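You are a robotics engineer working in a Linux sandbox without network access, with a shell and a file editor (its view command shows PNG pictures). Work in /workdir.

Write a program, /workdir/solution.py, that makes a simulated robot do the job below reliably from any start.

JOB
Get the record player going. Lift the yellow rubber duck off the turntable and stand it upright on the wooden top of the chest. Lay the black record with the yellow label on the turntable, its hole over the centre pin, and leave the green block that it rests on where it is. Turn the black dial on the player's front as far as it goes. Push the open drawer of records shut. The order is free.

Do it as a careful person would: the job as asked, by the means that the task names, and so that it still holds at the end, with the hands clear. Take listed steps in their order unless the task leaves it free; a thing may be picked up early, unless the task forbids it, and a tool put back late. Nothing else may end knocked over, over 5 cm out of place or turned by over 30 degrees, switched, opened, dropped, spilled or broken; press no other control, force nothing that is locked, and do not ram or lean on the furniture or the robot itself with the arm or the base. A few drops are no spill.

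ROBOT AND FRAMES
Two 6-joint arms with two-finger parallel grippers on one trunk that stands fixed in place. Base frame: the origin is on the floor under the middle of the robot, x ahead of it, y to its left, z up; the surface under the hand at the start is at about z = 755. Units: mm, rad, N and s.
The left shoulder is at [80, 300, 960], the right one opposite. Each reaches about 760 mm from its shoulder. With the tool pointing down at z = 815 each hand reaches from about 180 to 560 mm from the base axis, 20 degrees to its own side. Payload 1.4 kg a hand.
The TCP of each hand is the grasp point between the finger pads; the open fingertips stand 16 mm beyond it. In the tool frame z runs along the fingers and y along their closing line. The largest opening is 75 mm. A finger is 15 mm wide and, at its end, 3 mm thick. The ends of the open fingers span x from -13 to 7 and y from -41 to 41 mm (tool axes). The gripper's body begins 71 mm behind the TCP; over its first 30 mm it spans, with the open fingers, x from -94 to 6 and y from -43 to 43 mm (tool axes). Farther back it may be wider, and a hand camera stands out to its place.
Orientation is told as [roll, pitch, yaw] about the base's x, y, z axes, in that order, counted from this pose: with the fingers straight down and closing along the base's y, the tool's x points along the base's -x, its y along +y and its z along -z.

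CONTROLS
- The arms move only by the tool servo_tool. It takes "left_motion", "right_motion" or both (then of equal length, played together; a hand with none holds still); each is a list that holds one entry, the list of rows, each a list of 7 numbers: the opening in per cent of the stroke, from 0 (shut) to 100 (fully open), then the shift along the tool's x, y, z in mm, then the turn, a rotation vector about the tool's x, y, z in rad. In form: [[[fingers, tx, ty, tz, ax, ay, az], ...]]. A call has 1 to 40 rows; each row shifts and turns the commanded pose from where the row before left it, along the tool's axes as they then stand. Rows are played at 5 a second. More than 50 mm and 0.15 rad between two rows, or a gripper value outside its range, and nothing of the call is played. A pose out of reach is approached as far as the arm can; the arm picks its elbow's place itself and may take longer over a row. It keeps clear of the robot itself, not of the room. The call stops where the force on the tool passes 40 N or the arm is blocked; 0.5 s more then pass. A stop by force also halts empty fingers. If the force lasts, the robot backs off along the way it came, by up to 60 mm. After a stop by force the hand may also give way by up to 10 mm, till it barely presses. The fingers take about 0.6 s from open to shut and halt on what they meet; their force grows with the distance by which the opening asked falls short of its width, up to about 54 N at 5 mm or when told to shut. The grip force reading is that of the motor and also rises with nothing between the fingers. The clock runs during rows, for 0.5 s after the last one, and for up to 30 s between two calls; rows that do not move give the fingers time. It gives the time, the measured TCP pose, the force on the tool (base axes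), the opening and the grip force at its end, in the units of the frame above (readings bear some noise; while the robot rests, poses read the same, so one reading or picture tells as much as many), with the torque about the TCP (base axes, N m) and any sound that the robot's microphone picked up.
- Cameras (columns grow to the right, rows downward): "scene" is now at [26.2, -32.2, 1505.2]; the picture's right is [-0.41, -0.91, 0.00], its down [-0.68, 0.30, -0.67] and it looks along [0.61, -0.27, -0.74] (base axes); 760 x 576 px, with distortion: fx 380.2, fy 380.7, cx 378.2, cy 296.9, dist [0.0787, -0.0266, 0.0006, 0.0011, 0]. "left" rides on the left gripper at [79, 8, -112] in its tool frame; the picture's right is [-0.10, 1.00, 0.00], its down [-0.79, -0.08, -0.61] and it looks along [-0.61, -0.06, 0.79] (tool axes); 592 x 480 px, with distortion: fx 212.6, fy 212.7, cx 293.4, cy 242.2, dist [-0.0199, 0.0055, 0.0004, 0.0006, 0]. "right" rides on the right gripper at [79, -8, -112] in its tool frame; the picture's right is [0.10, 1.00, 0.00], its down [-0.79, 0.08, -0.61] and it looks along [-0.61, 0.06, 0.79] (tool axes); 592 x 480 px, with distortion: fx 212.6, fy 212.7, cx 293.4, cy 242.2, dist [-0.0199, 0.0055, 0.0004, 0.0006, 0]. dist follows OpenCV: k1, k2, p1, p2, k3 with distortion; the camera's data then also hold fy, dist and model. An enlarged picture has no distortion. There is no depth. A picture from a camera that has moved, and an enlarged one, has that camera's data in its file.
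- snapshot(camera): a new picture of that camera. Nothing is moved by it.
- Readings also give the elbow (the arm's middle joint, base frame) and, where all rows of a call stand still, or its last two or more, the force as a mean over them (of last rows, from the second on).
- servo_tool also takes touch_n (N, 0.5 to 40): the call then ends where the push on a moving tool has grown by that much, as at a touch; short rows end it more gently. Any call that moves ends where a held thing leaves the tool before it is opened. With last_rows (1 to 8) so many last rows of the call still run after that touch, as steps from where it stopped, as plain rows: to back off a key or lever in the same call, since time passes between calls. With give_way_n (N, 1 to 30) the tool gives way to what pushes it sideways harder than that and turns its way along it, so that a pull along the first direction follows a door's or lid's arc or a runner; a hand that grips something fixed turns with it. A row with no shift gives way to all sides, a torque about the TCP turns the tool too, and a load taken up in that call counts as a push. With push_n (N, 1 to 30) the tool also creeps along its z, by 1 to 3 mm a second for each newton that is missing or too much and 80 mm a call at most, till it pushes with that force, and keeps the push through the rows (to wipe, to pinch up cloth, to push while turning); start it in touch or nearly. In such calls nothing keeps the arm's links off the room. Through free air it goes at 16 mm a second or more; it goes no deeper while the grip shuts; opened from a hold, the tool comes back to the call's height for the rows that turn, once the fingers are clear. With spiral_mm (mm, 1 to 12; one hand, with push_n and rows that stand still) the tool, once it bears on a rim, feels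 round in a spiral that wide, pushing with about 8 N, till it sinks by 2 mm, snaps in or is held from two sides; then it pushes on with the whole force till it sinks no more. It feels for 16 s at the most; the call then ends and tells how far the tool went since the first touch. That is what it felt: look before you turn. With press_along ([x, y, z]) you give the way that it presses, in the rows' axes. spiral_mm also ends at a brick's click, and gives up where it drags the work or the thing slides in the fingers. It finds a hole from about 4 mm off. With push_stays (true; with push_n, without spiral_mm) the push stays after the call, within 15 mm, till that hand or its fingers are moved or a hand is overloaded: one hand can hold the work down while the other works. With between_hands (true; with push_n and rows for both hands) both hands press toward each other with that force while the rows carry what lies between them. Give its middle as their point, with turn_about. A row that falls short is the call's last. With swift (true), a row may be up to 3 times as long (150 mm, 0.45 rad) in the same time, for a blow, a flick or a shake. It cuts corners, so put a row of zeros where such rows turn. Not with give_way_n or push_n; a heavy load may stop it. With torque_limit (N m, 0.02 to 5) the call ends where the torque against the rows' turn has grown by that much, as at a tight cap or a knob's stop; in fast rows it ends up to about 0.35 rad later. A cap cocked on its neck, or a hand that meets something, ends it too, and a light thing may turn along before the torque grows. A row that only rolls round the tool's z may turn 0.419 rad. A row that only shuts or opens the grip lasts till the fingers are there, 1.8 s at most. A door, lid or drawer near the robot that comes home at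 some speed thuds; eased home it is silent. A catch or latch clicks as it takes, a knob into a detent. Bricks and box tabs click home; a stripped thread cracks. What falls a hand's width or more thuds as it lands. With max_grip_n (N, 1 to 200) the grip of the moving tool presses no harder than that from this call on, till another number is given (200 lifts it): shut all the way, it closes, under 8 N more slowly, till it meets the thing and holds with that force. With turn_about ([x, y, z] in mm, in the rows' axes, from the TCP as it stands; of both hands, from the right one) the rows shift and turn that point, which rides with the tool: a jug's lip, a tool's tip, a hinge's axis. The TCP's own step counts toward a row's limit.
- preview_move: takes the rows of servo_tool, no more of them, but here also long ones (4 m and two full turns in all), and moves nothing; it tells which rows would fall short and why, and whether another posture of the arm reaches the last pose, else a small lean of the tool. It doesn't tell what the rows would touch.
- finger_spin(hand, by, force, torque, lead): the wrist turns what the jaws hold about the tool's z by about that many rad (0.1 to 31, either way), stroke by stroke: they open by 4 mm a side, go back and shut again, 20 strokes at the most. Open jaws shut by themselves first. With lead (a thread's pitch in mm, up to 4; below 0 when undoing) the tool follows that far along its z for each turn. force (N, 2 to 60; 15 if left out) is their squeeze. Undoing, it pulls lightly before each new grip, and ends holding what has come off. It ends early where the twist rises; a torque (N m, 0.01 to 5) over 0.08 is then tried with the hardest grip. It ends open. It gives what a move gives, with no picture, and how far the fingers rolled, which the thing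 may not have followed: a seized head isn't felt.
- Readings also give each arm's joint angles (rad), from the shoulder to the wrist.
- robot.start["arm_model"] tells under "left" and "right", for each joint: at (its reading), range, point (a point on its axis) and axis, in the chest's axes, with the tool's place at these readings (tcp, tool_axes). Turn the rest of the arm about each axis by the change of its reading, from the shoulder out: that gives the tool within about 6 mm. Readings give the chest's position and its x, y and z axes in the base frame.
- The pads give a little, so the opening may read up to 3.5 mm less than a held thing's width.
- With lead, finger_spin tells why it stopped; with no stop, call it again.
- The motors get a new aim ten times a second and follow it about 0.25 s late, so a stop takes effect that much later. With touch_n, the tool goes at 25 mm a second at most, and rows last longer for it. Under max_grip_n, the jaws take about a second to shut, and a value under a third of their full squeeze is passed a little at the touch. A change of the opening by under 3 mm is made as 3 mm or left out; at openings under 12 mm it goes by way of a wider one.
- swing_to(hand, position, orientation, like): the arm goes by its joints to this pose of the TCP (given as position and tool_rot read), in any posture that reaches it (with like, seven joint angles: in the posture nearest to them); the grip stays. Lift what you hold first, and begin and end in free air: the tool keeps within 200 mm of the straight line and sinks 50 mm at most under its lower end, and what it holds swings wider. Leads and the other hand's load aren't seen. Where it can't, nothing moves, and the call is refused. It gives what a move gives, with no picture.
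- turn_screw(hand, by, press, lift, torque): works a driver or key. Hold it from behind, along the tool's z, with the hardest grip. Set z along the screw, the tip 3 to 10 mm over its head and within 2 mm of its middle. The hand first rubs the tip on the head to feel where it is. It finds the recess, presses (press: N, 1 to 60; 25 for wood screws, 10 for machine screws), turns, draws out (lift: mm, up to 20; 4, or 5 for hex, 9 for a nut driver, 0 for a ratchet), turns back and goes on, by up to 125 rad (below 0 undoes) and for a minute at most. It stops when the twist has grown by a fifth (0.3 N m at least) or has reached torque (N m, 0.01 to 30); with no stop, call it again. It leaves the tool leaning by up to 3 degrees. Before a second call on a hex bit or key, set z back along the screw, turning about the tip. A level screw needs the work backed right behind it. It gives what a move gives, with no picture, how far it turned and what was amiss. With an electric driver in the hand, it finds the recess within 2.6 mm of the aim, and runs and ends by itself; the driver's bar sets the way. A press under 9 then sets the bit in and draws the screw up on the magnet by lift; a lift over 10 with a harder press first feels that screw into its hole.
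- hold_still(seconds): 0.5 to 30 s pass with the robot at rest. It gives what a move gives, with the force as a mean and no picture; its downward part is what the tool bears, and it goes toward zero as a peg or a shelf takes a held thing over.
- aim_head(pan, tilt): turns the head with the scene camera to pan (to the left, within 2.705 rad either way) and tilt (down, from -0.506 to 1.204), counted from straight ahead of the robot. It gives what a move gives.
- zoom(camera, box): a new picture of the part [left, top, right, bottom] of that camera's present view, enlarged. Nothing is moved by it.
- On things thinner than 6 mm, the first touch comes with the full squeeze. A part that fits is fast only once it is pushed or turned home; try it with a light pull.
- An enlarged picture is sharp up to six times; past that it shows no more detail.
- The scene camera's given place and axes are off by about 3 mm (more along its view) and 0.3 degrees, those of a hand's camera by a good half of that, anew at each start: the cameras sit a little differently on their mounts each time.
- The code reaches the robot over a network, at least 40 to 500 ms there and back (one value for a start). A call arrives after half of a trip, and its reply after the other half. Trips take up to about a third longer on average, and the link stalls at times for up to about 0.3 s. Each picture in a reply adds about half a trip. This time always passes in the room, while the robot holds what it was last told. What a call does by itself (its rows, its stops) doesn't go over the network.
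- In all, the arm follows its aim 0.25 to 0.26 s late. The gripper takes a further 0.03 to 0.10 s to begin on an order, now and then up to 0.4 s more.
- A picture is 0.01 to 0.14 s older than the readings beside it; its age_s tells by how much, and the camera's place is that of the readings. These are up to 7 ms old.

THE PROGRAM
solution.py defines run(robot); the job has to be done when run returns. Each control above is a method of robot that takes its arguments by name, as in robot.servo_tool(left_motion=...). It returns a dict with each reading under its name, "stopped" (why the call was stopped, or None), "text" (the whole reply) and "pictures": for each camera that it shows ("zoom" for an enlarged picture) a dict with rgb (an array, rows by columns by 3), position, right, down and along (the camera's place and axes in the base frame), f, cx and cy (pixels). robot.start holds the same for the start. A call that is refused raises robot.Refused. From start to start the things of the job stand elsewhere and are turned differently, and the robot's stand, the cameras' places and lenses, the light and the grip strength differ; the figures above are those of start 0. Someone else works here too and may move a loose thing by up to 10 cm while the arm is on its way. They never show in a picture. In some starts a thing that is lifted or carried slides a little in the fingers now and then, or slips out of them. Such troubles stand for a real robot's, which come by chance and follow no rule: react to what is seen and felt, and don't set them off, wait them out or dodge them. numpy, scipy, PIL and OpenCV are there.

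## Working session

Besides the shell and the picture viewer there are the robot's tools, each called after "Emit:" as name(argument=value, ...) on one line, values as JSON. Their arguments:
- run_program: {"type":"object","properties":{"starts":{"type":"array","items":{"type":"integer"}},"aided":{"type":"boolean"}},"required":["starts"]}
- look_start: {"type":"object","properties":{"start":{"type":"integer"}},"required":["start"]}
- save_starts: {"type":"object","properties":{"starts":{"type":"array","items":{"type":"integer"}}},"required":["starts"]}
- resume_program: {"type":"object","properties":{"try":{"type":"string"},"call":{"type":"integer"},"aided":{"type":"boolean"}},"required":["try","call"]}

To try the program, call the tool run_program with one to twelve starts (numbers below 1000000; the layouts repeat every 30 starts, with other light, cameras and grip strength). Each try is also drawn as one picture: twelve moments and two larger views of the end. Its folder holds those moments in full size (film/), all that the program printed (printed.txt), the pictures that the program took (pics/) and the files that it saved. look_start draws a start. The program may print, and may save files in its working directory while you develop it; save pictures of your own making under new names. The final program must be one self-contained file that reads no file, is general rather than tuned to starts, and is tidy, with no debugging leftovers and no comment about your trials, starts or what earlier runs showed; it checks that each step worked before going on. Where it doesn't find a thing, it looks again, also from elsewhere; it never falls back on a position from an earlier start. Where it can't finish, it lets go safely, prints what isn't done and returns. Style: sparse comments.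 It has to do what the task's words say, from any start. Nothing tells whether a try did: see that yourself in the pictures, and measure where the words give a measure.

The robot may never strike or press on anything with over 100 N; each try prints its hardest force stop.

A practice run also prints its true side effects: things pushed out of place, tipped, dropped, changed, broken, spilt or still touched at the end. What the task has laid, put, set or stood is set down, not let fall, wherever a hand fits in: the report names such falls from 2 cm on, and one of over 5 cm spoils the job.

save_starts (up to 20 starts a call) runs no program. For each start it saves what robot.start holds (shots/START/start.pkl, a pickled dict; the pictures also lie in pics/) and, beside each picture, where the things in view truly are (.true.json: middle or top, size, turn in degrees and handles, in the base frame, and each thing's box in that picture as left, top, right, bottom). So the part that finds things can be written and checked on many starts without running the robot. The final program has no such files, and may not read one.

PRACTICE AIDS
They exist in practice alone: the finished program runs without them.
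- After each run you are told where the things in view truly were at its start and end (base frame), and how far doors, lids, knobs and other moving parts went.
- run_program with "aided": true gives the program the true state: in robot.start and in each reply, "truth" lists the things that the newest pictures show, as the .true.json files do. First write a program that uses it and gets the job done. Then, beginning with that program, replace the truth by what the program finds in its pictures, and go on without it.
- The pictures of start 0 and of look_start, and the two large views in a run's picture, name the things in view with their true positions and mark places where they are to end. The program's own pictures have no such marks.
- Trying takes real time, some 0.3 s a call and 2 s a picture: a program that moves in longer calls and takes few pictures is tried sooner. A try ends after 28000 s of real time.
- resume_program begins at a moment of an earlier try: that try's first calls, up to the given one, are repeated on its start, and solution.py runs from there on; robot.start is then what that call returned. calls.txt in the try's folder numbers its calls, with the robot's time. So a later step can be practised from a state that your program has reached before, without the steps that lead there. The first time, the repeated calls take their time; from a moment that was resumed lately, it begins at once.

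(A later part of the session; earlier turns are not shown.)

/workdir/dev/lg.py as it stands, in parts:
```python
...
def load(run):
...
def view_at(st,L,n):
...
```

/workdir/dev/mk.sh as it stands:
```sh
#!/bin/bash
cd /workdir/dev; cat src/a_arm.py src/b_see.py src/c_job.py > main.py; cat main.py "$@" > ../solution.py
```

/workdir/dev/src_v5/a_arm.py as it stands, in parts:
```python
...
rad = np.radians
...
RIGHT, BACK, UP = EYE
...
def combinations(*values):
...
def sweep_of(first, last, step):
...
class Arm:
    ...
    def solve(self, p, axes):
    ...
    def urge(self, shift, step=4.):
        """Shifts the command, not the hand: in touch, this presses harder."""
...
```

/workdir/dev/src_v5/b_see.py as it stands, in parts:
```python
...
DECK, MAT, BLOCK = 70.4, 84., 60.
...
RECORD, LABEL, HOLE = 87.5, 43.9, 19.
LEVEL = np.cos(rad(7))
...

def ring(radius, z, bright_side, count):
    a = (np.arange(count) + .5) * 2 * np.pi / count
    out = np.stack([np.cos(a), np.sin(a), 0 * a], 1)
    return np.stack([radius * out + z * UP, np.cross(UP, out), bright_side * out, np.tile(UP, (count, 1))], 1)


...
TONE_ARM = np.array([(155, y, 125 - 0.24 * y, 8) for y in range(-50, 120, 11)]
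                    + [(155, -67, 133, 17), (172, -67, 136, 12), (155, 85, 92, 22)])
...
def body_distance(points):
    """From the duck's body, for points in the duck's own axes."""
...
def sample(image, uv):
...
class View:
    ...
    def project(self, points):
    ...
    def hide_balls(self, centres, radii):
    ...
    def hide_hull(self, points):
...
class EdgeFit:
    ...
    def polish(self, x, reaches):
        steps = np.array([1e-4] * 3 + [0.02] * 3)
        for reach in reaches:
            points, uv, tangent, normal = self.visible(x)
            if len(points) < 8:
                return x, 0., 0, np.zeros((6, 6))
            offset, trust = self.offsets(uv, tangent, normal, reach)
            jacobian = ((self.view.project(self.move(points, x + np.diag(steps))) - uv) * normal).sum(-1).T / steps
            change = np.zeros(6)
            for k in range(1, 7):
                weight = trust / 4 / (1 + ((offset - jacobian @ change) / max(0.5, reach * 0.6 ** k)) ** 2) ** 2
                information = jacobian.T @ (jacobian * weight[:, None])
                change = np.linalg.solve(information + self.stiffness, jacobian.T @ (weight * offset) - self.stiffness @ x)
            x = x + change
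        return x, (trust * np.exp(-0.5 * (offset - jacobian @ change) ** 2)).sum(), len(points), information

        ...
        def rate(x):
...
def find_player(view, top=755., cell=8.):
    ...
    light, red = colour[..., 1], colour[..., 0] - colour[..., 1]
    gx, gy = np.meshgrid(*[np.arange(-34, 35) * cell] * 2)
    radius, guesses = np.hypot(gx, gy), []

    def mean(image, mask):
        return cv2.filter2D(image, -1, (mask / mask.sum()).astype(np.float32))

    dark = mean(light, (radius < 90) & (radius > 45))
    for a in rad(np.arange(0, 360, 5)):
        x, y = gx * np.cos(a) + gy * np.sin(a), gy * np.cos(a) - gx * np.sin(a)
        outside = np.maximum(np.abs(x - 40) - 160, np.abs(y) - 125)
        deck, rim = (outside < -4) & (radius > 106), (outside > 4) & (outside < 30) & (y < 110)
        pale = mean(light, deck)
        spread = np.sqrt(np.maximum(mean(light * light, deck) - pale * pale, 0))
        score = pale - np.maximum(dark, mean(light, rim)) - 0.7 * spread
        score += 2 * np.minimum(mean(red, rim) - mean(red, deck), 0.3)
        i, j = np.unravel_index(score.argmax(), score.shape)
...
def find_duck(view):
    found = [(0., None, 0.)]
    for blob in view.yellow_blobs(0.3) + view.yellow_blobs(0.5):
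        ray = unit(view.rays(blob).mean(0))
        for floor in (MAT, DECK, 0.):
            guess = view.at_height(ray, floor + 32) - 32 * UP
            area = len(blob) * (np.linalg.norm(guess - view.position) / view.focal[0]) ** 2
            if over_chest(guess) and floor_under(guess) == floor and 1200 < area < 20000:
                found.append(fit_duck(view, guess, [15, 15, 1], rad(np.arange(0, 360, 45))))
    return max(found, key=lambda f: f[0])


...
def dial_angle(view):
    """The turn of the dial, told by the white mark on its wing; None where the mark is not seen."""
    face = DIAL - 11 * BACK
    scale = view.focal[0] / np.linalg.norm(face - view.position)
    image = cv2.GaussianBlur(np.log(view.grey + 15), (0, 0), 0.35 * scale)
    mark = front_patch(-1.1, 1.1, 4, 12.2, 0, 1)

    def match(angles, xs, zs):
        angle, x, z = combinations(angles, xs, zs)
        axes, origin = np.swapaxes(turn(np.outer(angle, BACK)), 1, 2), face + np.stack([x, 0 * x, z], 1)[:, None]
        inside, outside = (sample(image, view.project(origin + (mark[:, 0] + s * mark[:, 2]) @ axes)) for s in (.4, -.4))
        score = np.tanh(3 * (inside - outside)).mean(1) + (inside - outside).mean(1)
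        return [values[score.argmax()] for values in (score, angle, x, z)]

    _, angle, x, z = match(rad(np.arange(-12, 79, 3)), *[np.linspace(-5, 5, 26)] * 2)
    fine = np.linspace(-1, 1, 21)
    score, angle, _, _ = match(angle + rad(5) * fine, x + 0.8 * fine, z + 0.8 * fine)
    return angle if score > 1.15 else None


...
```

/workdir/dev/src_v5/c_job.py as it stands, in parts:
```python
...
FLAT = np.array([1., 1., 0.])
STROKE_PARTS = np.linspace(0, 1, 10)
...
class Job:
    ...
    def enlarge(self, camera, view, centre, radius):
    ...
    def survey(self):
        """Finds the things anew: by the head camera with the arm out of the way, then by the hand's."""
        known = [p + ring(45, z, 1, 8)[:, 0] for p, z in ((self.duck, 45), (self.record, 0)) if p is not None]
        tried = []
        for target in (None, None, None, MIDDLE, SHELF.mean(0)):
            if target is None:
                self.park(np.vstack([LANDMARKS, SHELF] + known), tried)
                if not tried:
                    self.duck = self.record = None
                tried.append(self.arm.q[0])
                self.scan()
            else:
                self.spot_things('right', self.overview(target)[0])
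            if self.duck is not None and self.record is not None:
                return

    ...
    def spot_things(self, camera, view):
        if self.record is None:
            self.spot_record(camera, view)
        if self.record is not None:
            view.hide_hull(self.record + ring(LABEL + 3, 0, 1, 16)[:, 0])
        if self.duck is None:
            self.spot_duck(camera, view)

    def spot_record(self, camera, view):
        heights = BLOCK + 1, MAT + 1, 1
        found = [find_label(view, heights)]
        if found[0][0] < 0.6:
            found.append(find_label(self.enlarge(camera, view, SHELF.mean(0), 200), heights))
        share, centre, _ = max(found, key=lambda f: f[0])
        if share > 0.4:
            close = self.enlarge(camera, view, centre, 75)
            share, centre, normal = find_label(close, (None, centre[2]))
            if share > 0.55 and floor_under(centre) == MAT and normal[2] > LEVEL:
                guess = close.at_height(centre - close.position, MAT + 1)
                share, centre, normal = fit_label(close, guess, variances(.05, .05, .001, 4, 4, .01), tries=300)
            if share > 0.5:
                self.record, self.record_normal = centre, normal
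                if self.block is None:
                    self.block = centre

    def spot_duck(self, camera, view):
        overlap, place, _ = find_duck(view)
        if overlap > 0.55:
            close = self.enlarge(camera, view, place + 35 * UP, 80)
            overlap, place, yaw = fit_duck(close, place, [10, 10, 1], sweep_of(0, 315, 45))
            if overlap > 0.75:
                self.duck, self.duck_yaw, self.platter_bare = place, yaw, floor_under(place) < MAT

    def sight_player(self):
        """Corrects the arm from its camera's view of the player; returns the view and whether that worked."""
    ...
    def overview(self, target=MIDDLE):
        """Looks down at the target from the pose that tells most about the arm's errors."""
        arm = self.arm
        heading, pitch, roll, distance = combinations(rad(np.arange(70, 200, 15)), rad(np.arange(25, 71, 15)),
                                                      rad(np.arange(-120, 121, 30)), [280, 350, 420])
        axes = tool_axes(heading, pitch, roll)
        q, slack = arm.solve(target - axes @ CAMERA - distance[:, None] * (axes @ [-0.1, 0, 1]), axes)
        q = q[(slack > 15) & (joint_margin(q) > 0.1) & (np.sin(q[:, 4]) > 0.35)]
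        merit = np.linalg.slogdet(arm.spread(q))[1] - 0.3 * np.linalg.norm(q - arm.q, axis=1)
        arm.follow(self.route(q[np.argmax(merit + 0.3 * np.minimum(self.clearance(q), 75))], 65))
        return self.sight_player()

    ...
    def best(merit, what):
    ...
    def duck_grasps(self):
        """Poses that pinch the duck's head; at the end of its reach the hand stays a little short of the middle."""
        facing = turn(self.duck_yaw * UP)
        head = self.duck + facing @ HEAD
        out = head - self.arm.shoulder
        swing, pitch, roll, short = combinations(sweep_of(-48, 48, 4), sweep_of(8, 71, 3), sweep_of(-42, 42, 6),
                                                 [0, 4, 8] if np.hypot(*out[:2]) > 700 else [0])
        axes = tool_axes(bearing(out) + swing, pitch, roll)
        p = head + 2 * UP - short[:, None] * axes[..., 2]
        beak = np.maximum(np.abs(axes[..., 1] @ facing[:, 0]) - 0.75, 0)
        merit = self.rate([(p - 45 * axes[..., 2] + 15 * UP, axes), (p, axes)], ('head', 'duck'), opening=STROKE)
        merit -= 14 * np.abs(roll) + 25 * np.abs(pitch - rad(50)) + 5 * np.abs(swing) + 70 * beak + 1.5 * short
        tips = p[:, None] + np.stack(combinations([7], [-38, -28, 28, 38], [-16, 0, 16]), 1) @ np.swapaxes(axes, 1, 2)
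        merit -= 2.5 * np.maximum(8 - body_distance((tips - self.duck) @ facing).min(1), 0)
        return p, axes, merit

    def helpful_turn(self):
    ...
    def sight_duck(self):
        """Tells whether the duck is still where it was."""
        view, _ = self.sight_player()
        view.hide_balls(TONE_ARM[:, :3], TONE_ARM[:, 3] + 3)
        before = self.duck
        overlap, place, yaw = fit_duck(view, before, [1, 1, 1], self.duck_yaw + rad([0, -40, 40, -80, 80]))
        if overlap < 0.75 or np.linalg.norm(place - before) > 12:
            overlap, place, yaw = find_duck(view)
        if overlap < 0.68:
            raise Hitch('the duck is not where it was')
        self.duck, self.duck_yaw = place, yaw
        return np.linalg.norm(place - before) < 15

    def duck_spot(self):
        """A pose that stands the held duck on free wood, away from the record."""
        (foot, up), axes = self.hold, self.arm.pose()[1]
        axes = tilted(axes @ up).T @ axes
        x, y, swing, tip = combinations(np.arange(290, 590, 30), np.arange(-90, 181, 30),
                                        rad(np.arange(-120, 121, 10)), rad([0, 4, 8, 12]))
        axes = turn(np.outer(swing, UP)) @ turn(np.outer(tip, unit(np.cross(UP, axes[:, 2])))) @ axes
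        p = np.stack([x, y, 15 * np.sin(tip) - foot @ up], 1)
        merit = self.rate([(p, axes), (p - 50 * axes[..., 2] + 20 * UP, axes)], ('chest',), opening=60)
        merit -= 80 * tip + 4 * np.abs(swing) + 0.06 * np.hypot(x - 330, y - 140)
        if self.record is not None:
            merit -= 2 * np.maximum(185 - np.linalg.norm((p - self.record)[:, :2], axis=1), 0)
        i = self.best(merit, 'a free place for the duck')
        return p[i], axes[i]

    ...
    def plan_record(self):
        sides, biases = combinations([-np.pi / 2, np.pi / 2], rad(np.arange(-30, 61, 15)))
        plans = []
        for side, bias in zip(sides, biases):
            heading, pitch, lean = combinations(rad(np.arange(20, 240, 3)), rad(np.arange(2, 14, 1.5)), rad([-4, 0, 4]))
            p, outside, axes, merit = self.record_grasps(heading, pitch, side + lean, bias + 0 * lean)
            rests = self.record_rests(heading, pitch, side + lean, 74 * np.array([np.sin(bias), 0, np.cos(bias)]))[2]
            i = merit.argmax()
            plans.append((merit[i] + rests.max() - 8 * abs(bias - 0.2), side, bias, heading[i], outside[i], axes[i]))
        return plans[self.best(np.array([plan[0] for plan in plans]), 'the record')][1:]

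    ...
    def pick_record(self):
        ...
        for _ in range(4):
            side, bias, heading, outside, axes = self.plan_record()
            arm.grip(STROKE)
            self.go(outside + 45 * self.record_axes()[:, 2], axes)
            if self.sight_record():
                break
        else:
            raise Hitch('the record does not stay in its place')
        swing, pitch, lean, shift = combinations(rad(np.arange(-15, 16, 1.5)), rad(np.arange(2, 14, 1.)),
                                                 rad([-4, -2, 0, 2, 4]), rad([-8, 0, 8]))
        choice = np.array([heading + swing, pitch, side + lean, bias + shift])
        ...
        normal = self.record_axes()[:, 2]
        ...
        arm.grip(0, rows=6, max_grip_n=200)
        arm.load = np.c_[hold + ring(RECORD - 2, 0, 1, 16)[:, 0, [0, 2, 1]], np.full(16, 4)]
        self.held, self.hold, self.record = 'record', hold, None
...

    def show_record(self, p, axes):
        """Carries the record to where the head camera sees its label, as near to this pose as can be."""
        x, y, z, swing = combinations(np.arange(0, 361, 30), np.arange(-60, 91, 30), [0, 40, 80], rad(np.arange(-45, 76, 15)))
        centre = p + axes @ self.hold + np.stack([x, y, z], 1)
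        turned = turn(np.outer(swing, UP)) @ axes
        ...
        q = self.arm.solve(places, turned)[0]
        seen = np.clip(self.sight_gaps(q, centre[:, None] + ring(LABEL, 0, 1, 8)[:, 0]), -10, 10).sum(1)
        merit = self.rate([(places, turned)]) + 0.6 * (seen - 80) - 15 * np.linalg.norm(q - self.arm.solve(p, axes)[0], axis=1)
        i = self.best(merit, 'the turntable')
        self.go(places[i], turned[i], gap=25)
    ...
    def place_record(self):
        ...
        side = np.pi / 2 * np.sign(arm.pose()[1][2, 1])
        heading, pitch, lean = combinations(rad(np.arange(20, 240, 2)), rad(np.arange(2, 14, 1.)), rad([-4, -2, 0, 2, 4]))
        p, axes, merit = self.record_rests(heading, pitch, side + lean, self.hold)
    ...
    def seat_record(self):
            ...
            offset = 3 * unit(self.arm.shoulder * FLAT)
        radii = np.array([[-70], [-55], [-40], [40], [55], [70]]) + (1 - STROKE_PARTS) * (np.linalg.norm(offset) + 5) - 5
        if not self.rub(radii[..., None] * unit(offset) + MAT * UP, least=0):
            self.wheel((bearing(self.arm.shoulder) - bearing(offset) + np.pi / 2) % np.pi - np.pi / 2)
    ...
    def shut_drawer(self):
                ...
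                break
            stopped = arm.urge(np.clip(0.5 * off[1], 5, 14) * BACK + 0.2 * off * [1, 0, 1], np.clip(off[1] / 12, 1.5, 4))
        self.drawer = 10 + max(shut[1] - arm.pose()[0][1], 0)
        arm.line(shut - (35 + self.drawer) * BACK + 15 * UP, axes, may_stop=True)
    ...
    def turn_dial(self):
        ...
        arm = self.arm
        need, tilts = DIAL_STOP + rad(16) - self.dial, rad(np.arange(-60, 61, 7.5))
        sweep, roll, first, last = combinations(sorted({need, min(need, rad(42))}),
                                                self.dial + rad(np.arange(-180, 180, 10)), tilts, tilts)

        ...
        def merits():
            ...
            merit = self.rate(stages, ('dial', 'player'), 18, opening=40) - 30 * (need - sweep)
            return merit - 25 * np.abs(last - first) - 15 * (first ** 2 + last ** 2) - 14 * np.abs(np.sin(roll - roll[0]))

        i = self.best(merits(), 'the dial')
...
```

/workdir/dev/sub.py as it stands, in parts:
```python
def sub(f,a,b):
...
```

```bash
cd /workdir/dev; cat > e1.py <<'E'
from sub import sub
import re
A,B,C='src/a_arm.py','src/b_see.py','src/c_job.py'
sub(B,"rad(np.arange(0, 360, 5))","sweep_of(0, 355, 5)")
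sub(B,"rad(np.arange(0, 360, 45))","sweep_of(0, 315, 45)")
sub(B,"rad(np.arange(-12, 79, 3))","sweep_of(-12, 78, 3)")
sub(C,"""combinations(rad(np.arange(70, 200, 15)), rad(np.arange(25, 71, 15)),
                                                      rad(np.arange(-120, 121, 30)), [280, 350, 420])""","""combinations(sweep_of(70, 190, 15), sweep_of(25, 70, 15),
                                                      sweep_of(-120, 120, 30), [280, 350, 420])""")
sub(C,"rad(np.arange(-120, 121, 10))","sweep_of(-120, 120, 10)")
sub(C,"rad(np.arange(-30, 61, 15))","sweep_of(-30, 60, 15)")
sub(C,"rad(np.arange(20, 240, 3)), rad(np.arange(2, 14, 1.5))","sweep_of(20, 239, 3), sweep_of(2, 12.5, 1.5)")
sub(C,"""rad(np.arange(-15, 16, 1.5)), rad(np.arange(2, 14, 1.)),
                                                 rad([-4, -2, 0, 2, 4]), rad([-8, 0, 8]))""","""sweep_of(-15, 15, 1.5), sweep_of(2, 13, 1),
                                                 sweep_of(-4, 4, 2), rad([-8, 0, 8]))""")
sub(C,"np.arange(-60, 91, 30), [0, 40, 80], rad(np.arange(-45, 76, 15)))","np.arange(-60, 91, 30), [0, 40, 80],\n                                      sweep_of(-45, 75, 15))")
sub(C,"rad(np.arange(20, 240, 2)), rad(np.arange(2, 14, 1.)), rad([-4, -2, 0, 2, 4])","sweep_of(20, 238, 2), sweep_of(2, 13, 1), sweep_of(-4, 4, 2)")
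sub(C,"rad(np.arange(-60, 61, 7.5))","sweep_of(-60, 60, 7.5)")
sub(C,"rad(np.arange(-180, 180, 10))","sweep_of(-180, 170, 10)")
sub(B,'''def ring(radius, z, bright_side, count):
    a = (np.arange(count) + .5) * 2 * np.pi / count
    out = np.stack([np.cos(a), np.sin(a), 0 * a], 1)
''','''def circle(radius, count):
    a = (np.arange(count) + .5) * 2 * np.pi / count
    return radius * np.stack([np.cos(a), np.sin(a), 0 * a], 1)


def ring(radius, z, bright_side, count):
    out = circle(1, count)
''')
sub(C,"p + ring(45, z, 1, 8)[:, 0] for","p + circle(45, 8) + z * UP for")
sub(C,"ring(RECORD - 2, 0, 1, 16)[:, 0, [0, 2, 1]]","circle(RECORD - 2, 16)[:, [0, 2, 1]]")
sub(C,"ring(LABEL, 0, 1, 8)[:, 0]","circle(LABEL, 8)")
sub(C,'''        if self.record is not None:
            view.hide_hull(self.record + ring(LABEL + 3, 0, 1, 16)[:, 0])
        if self.duck is None:''','''        if self.duck is None:''')
sub(C,'''                if self.block is None:
                    self.block = centre

    def spot_duck(self, camera, view):
        overlap, place, _ = find_duck(view)
        if overlap > 0.55:
            close = self.enlarge(camera, view, place + 35 * UP, 80)
''','''                if self.block is None or abs(centre[2] - BLOCK) < 6 and normal[2] > LEVEL:
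                    self.block = centre * FLAT

    def hide_clutter(self, view):
        """Leaves out what may cover the duck or pass for it."""
        view.hide_balls(TONE_ARM[:, :3], TONE_ARM[:, 3] + 3)
        if self.record is not None:
            view.hide_hull(self.record + circle(LABEL + 3, 16))
        if self.block is not None:
            view.hide_hull(np.vstack([self.block + circle(50, 16) + z * UP for z in (0, BLOCK)]))
        return view

    def spot_duck(self, camera, view):
        overlap, place, _ = find_duck(self.hide_clutter(view))
        if overlap > 0.55:
            close = self.hide_clutter(self.enlarge(camera, view, place + 35 * UP, 80))
''')
sub(C,'''        view, _ = self.sight_player()
        view.hide_balls(TONE_ARM[:, :3], TONE_ARM[:, 3] + 3)
        before = self.duck
''','''        view, before = self.hide_clutter(self.sight_player()[0]), self.duck
''')
sub(C,'''        merit -= 2.5 * np.maximum(8 - body_distance((tips - self.duck) @ facing).min(1), 0)
        return p, axes, merit
''','''        spare = body_distance((tips - self.duck) @ facing).min(1)
        return p - np.outer(np.clip(spare - 5, 0, 4), UP), axes, merit - 2.5 * np.maximum(8 - spare, 0)
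''')
sub(C,'''        merit = self.rate([(places, turned)]) + 0.6 * (seen - 80) - 15 * np.linalg.norm(q - self.arm.solve(p, axes)[0], axis=1)
        i = self.best(merit, 'the turntable')''','''        detour = np.linalg.norm(q - self.arm.solve(p, axes)[0], axis=1)
        i = self.best(self.rate([(places, turned)]) + 0.6 * (seen - 80) - 15 * detour, 'the turntable')''')
sub(C,'''        radii = np.array([[-70], [-55], [-40], [40], [55], [70]]) + (1 - STROKE_PARTS) * (np.linalg.norm(offset) + 5) - 5
''','''        radii = np.add.outer([-75, -60, -45, 35, 50, 65], (1 - STROKE_PARTS) * (np.linalg.norm(offset) + 5))
''')
sub(C,'''            stopped = arm.urge(np.clip(0.5 * off[1], 5, 14) * BACK + 0.2 * off * [1, 0, 1], np.clip(off[1] / 12, 1.5, 4))
''','''            shift = np.clip(0.5 * off[1], 5, 14) * BACK + 0.2 * off * [1, 0, 1]
            stopped = arm.urge(shift, step=np.clip(off[1] / 12, 1.5, 4))
''')
sub(C,'''            return merit - 25 * np.abs(last - first) - 15 * (first ** 2 + last ** 2) - 14 * np.abs(np.sin(roll - roll[0]))
''','''            merit -= 25 * np.abs(last - first) + 15 * (first ** 2 + last ** 2)
            return merit - 14 * np.abs(np.sin(roll - roll[0]))
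''')
sub(B,'''                change = np.linalg.solve(information + self.stiffness, jacobian.T @ (weight * offset) - self.stiffness @ x)
''','''                pull = jacobian.T @ (weight * offset) - self.stiffness @ x
                change = np.linalg.solve(information + self.stiffness, pull)
''')
E
python e1.py; ./mk.sh hook.py; awk 'length>120 {print FILENAME": "FNR": "length}' src/*.py; cat fake.py | head -60; cat q8.py; ls /workdir/shots | wc -l
```

```text
src/b_see.py: 390: 121
from truth import *; import time,sys
exec(open('main.py').read())
np.set_printoptions(precision=1,suppress=True,linewidth=200); d=np.degrees
class Fake:
    class Refused(Exception): pass
    def __init__(s,n):
        s.start=start(n); s.r=dict(s.start); s.rows=0; s.job=None; s.worst={}
        s.c={h:forward(SIDE[h],np.array(s.r[h+'_joint angles'])[[0,1,3,4,5,6]])[:2] for h in SIDE}; s.hold=0
    def servo_tool(s,left_motion=None,right_motion=None,**kw):
        h='left' if left_motion else 'right'; rows=(left_motion or right_motion)[0]; p,R=s.c[h]; s.r=dict(s.r)
        assert 1<=len(rows)<=40
        for r in rows:
            r=np.array(r); assert np.linalg.norm(r[1:4])<=50 and np.linalg.norm(r[4:])<=.15,r
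            p=p+R@r[1:4]; R=R@turn(r[4:]); s.rows+=1
            if s.job and h=='right':
                C,Rr,T=s.job.arm.balls(inverse(-1,p,R)[0],opening=max(r[0]*.75,s.hold))
                for k,dd in s.job.distances(C).items(): s.worst[k]=min(s.worst.get(k,99),(dd-Rr+1000*(T&(k in('chest','drawer','player','turntable','dial','head','duck','record','block')))).min())
        s.c[h]=p,R; q,sl=inverse(SIDE[h],p,R)
        s.r[h+'_joint angles']=np.insert(q,2,0); w=r[0]*.75
        s.r[h+'_width']=max(w,{20:40,200:1,40:9}.get(kw.get('max_grip_n'),0) if kw.get('max_grip_n') else (s.hold if w==0 else 0)); s.hold=s.r[h+'_width'] if w==0 else 0
        s.r['stopped']=None; s.r['text']=''; s.r['right_contact_force']=[0,0,0]; s.r['right_grasp_force']=20; return s.r
_b=Job.best
Job.best=staticmethod(lambda m,w:(print('[%.0f]'%m.max(),end=''),_b(m,w))[1])
def fake(n,steps):
    T=truth(n); o,Rp=fit_frame(T); r=Fake(n); j=Job(r); j.arm.origin=j.spare.origin=o; j.arm.frame=j.spare.frame=Rp; j.drawer=70.; j.eye=(np.array(r.start['pictures']['scene']['position'])-o)@Rp
    j.record=j.block=np.array([340,-60,61.]); j.duck=(np.array(T['rubber duck']['centre'])-o)@Rp-[0,0,37.5]; j.duck_yaw=np.radians(T['rubber duck']['yaw'])-np.arctan2(Rp[1,0],Rp[0,0])
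    j.look=j.enlarge=lambda *a,**k:None; j.sight_player=lambda:(j.arm.learn(np.zeros(6),np.diag([1e6]*3+[1]*3)),True); j.sight_hold=lambda:0; j.offset=0; j.sight_dial=lambda:False; j.sight_duck=j.sight_record=lambda *a:True
    j.survey=lambda:j.park(np.vstack([LANDMARKS,SHELF]),[])
    j.spare.follow([FOLDED]); j.survey(); print(n,end=' '); r.job=j
    for st in steps:
        t=time.time(); r0=r.rows; r.worst={}
        try: getattr(j,st)(); j.survey(); print(st[-4:],'%.0fs'%(time.time()-t),*['%s:%.0f'%(k[:4],v) for k,v in r.worst.items() if v<12],end=' | ')
        except Hitch as h: print(st,'HITCH',h,end=' | '); j.arm.load=None
    print()
if __name__=='__main__':
    for n in [int(a) for a in sys.argv[1:] if a.isdigit()] or ss: fake(n,[a for a in sys.argv[1:] if not a.isdigit()] or ['calibrate','shut_drawer','move_duck','lay_record','turn_dial'])
from q4 import *
class Stop(Exception): pass
for n in [int(a) for a in sys.argv[1:]] or ss:
    j=setup(n); j.drawer=70.; O=[]
    def go(p,A,**k):
        a=j.arm; O.append('x %.0f z %.0f az %.0f pitch %.0f'%(p[0],p[2],d(np.arctan2(A[1,2],A[0,2])),d(np.arcsin(-A[2,2]))))
        if k: j.drawer=0; p=p+12*BACK
        q=a.solve(p,A)[0]; C,R,T=a.balls(q,opening=0)
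        O.append(str(np.round(q*100).astype(int))+' '.join('%s %.0f(%d)'%(k[:4],(dd-R)[~T].min(),np.argmin(dd-R+1000*T)-len(R)) for k,dd in j.distances(C).items() if (dd-R)[~T].min()<30))
        if k: print(n,*O); raise Stop
    j.go=j.arm.line=go
    try: j.shut_drawer()
    except Stop: pass
29
```

```bash
cd /workdir/dev; python - <<'E'
from sub import sub
sub('src/b_see.py','''        inside, outside = (sample(image, view.project(origin + (mark[:, 0] + s * mark[:, 2]) @ axes)) for s in (.4, -.4))
''','''        inside, outside = (sample(image, view.project(origin + (mark[:, 0] + side * mark[:, 2]) @ axes))
                           for side in (.4, -.4))
''')
E
./mk.sh hook.py; cat > q13.py <<'E'
from lg import *
import os
for r in sorted(glob.glob('/workdir/runs/01[2-4]_*'))[int(sys.argv[1])::2]:
    st,L=load(r.split('/')[-1]); out=[]
    ns=[n for n,l in enumerate(L,1) if l[0]=='snapshot' and l[1]['camera']=='scene' and 'survey' in l[3]]
    for n in (ns[0],ns[-1]):
        j,v=view_at(st,L,n); S=L[min(n+8,len(L)-1)][4]; j.record=S['record']; j.block=S['block']*FLAT
        v.hide_hull(j.record + circle(LABEL + 3, 16)); a=find_duck(v); b=find_duck(j.hide_clutter(v))
        out.append('%.2f>%.2f d%.0f'%(a[0],b[0],np.linalg.norm(a[1]-b[1]) if b[1] is not None and a[1] is not None else -1))
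    print(r.split('/')[-1],*out)
E
python q13.py 0 > /tmp/a0 & python q13.py 1 > /tmp/a1; wait; cat /tmp/a0 /tmp/a1
```

```text
012_start30 0.89>0.88 d0 0.89>0.89 d0
012_start32 0.92>0.92 d0 0.91>0.91 d0
012_start34 0.90>0.90 d0 0.87>0.87 d0
012_start40 0.91>0.91 d0 0.86>0.86 d0
012_start45 0.90>0.90 d0 0.95>0.95 d0
013_start36 0.89>0.89 d0 0.88>0.88 d0
013_start42 0.87>0.87 d0 0.86>0.86 d0
013_start44 0.90>0.90 d0 0.88>0.88 d0
013_start47 0.90>0.90 d0 0.90>0.90 d0
013_start52 0.90>0.90 d0 0.91>0.91 d0
013_start61 0.89>0.89 d0 0.87>0.87 d0
014_start53 0.90>0.90 d0 0.91>0.91 d0
014_start55 0.91>0.91 d0 0.89>0.89 d0
014_start57 0.89>0.89 d0 0.88>0.88 d0
014_start60 0.92>0.92 d0 0.90>0.90 d0
014_start66 0.90>0.90 d0 0.91>0.91 d0
014_start69 0.90>0.90 d0 0.89>0.89 d0
012_start31 0.93>0.93 d0 0.89>0.89 d0
012_start33 0.90>0.90 d0 0.90>0.90 d0
012_start35 0.90>0.90 d0 0.88>0.88 d0
012_start41 0.91>0.91 d0 0.90>0.90 d0
012_start48 0.90>0.90 d0 0.89>0.89 d0
013_start38 0.91>0.91 d0 0.87>0.87 d0
013_start43 0.90>0.90 d0 0.91>0.91 d0
013_start46 0.91>0.91 d0 0.88>0.88 d0
013_start50 0.87>0.87 d0 0.88>0.88 d0
013_start58 0.91>0.91 d0 0.88>0.88 d0
013_start77 0.91>0.91 d0 0.91>0.91 d0
014_start54 0.90>0.90 d0 0.90>0.90 d0
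014_start56 0.90>0.90 d0 0.88>0.88 d0
014_start59 0.90>0.90 d0 0.88>0.88 d0
014_start63 0.90>0.90 d0 0.85>0.85 d0
014_start68 0.88>0.88 d0 0.86>0.86 d0
014_start72 0.88>0.88 d0 0.87>0.87 d0
```

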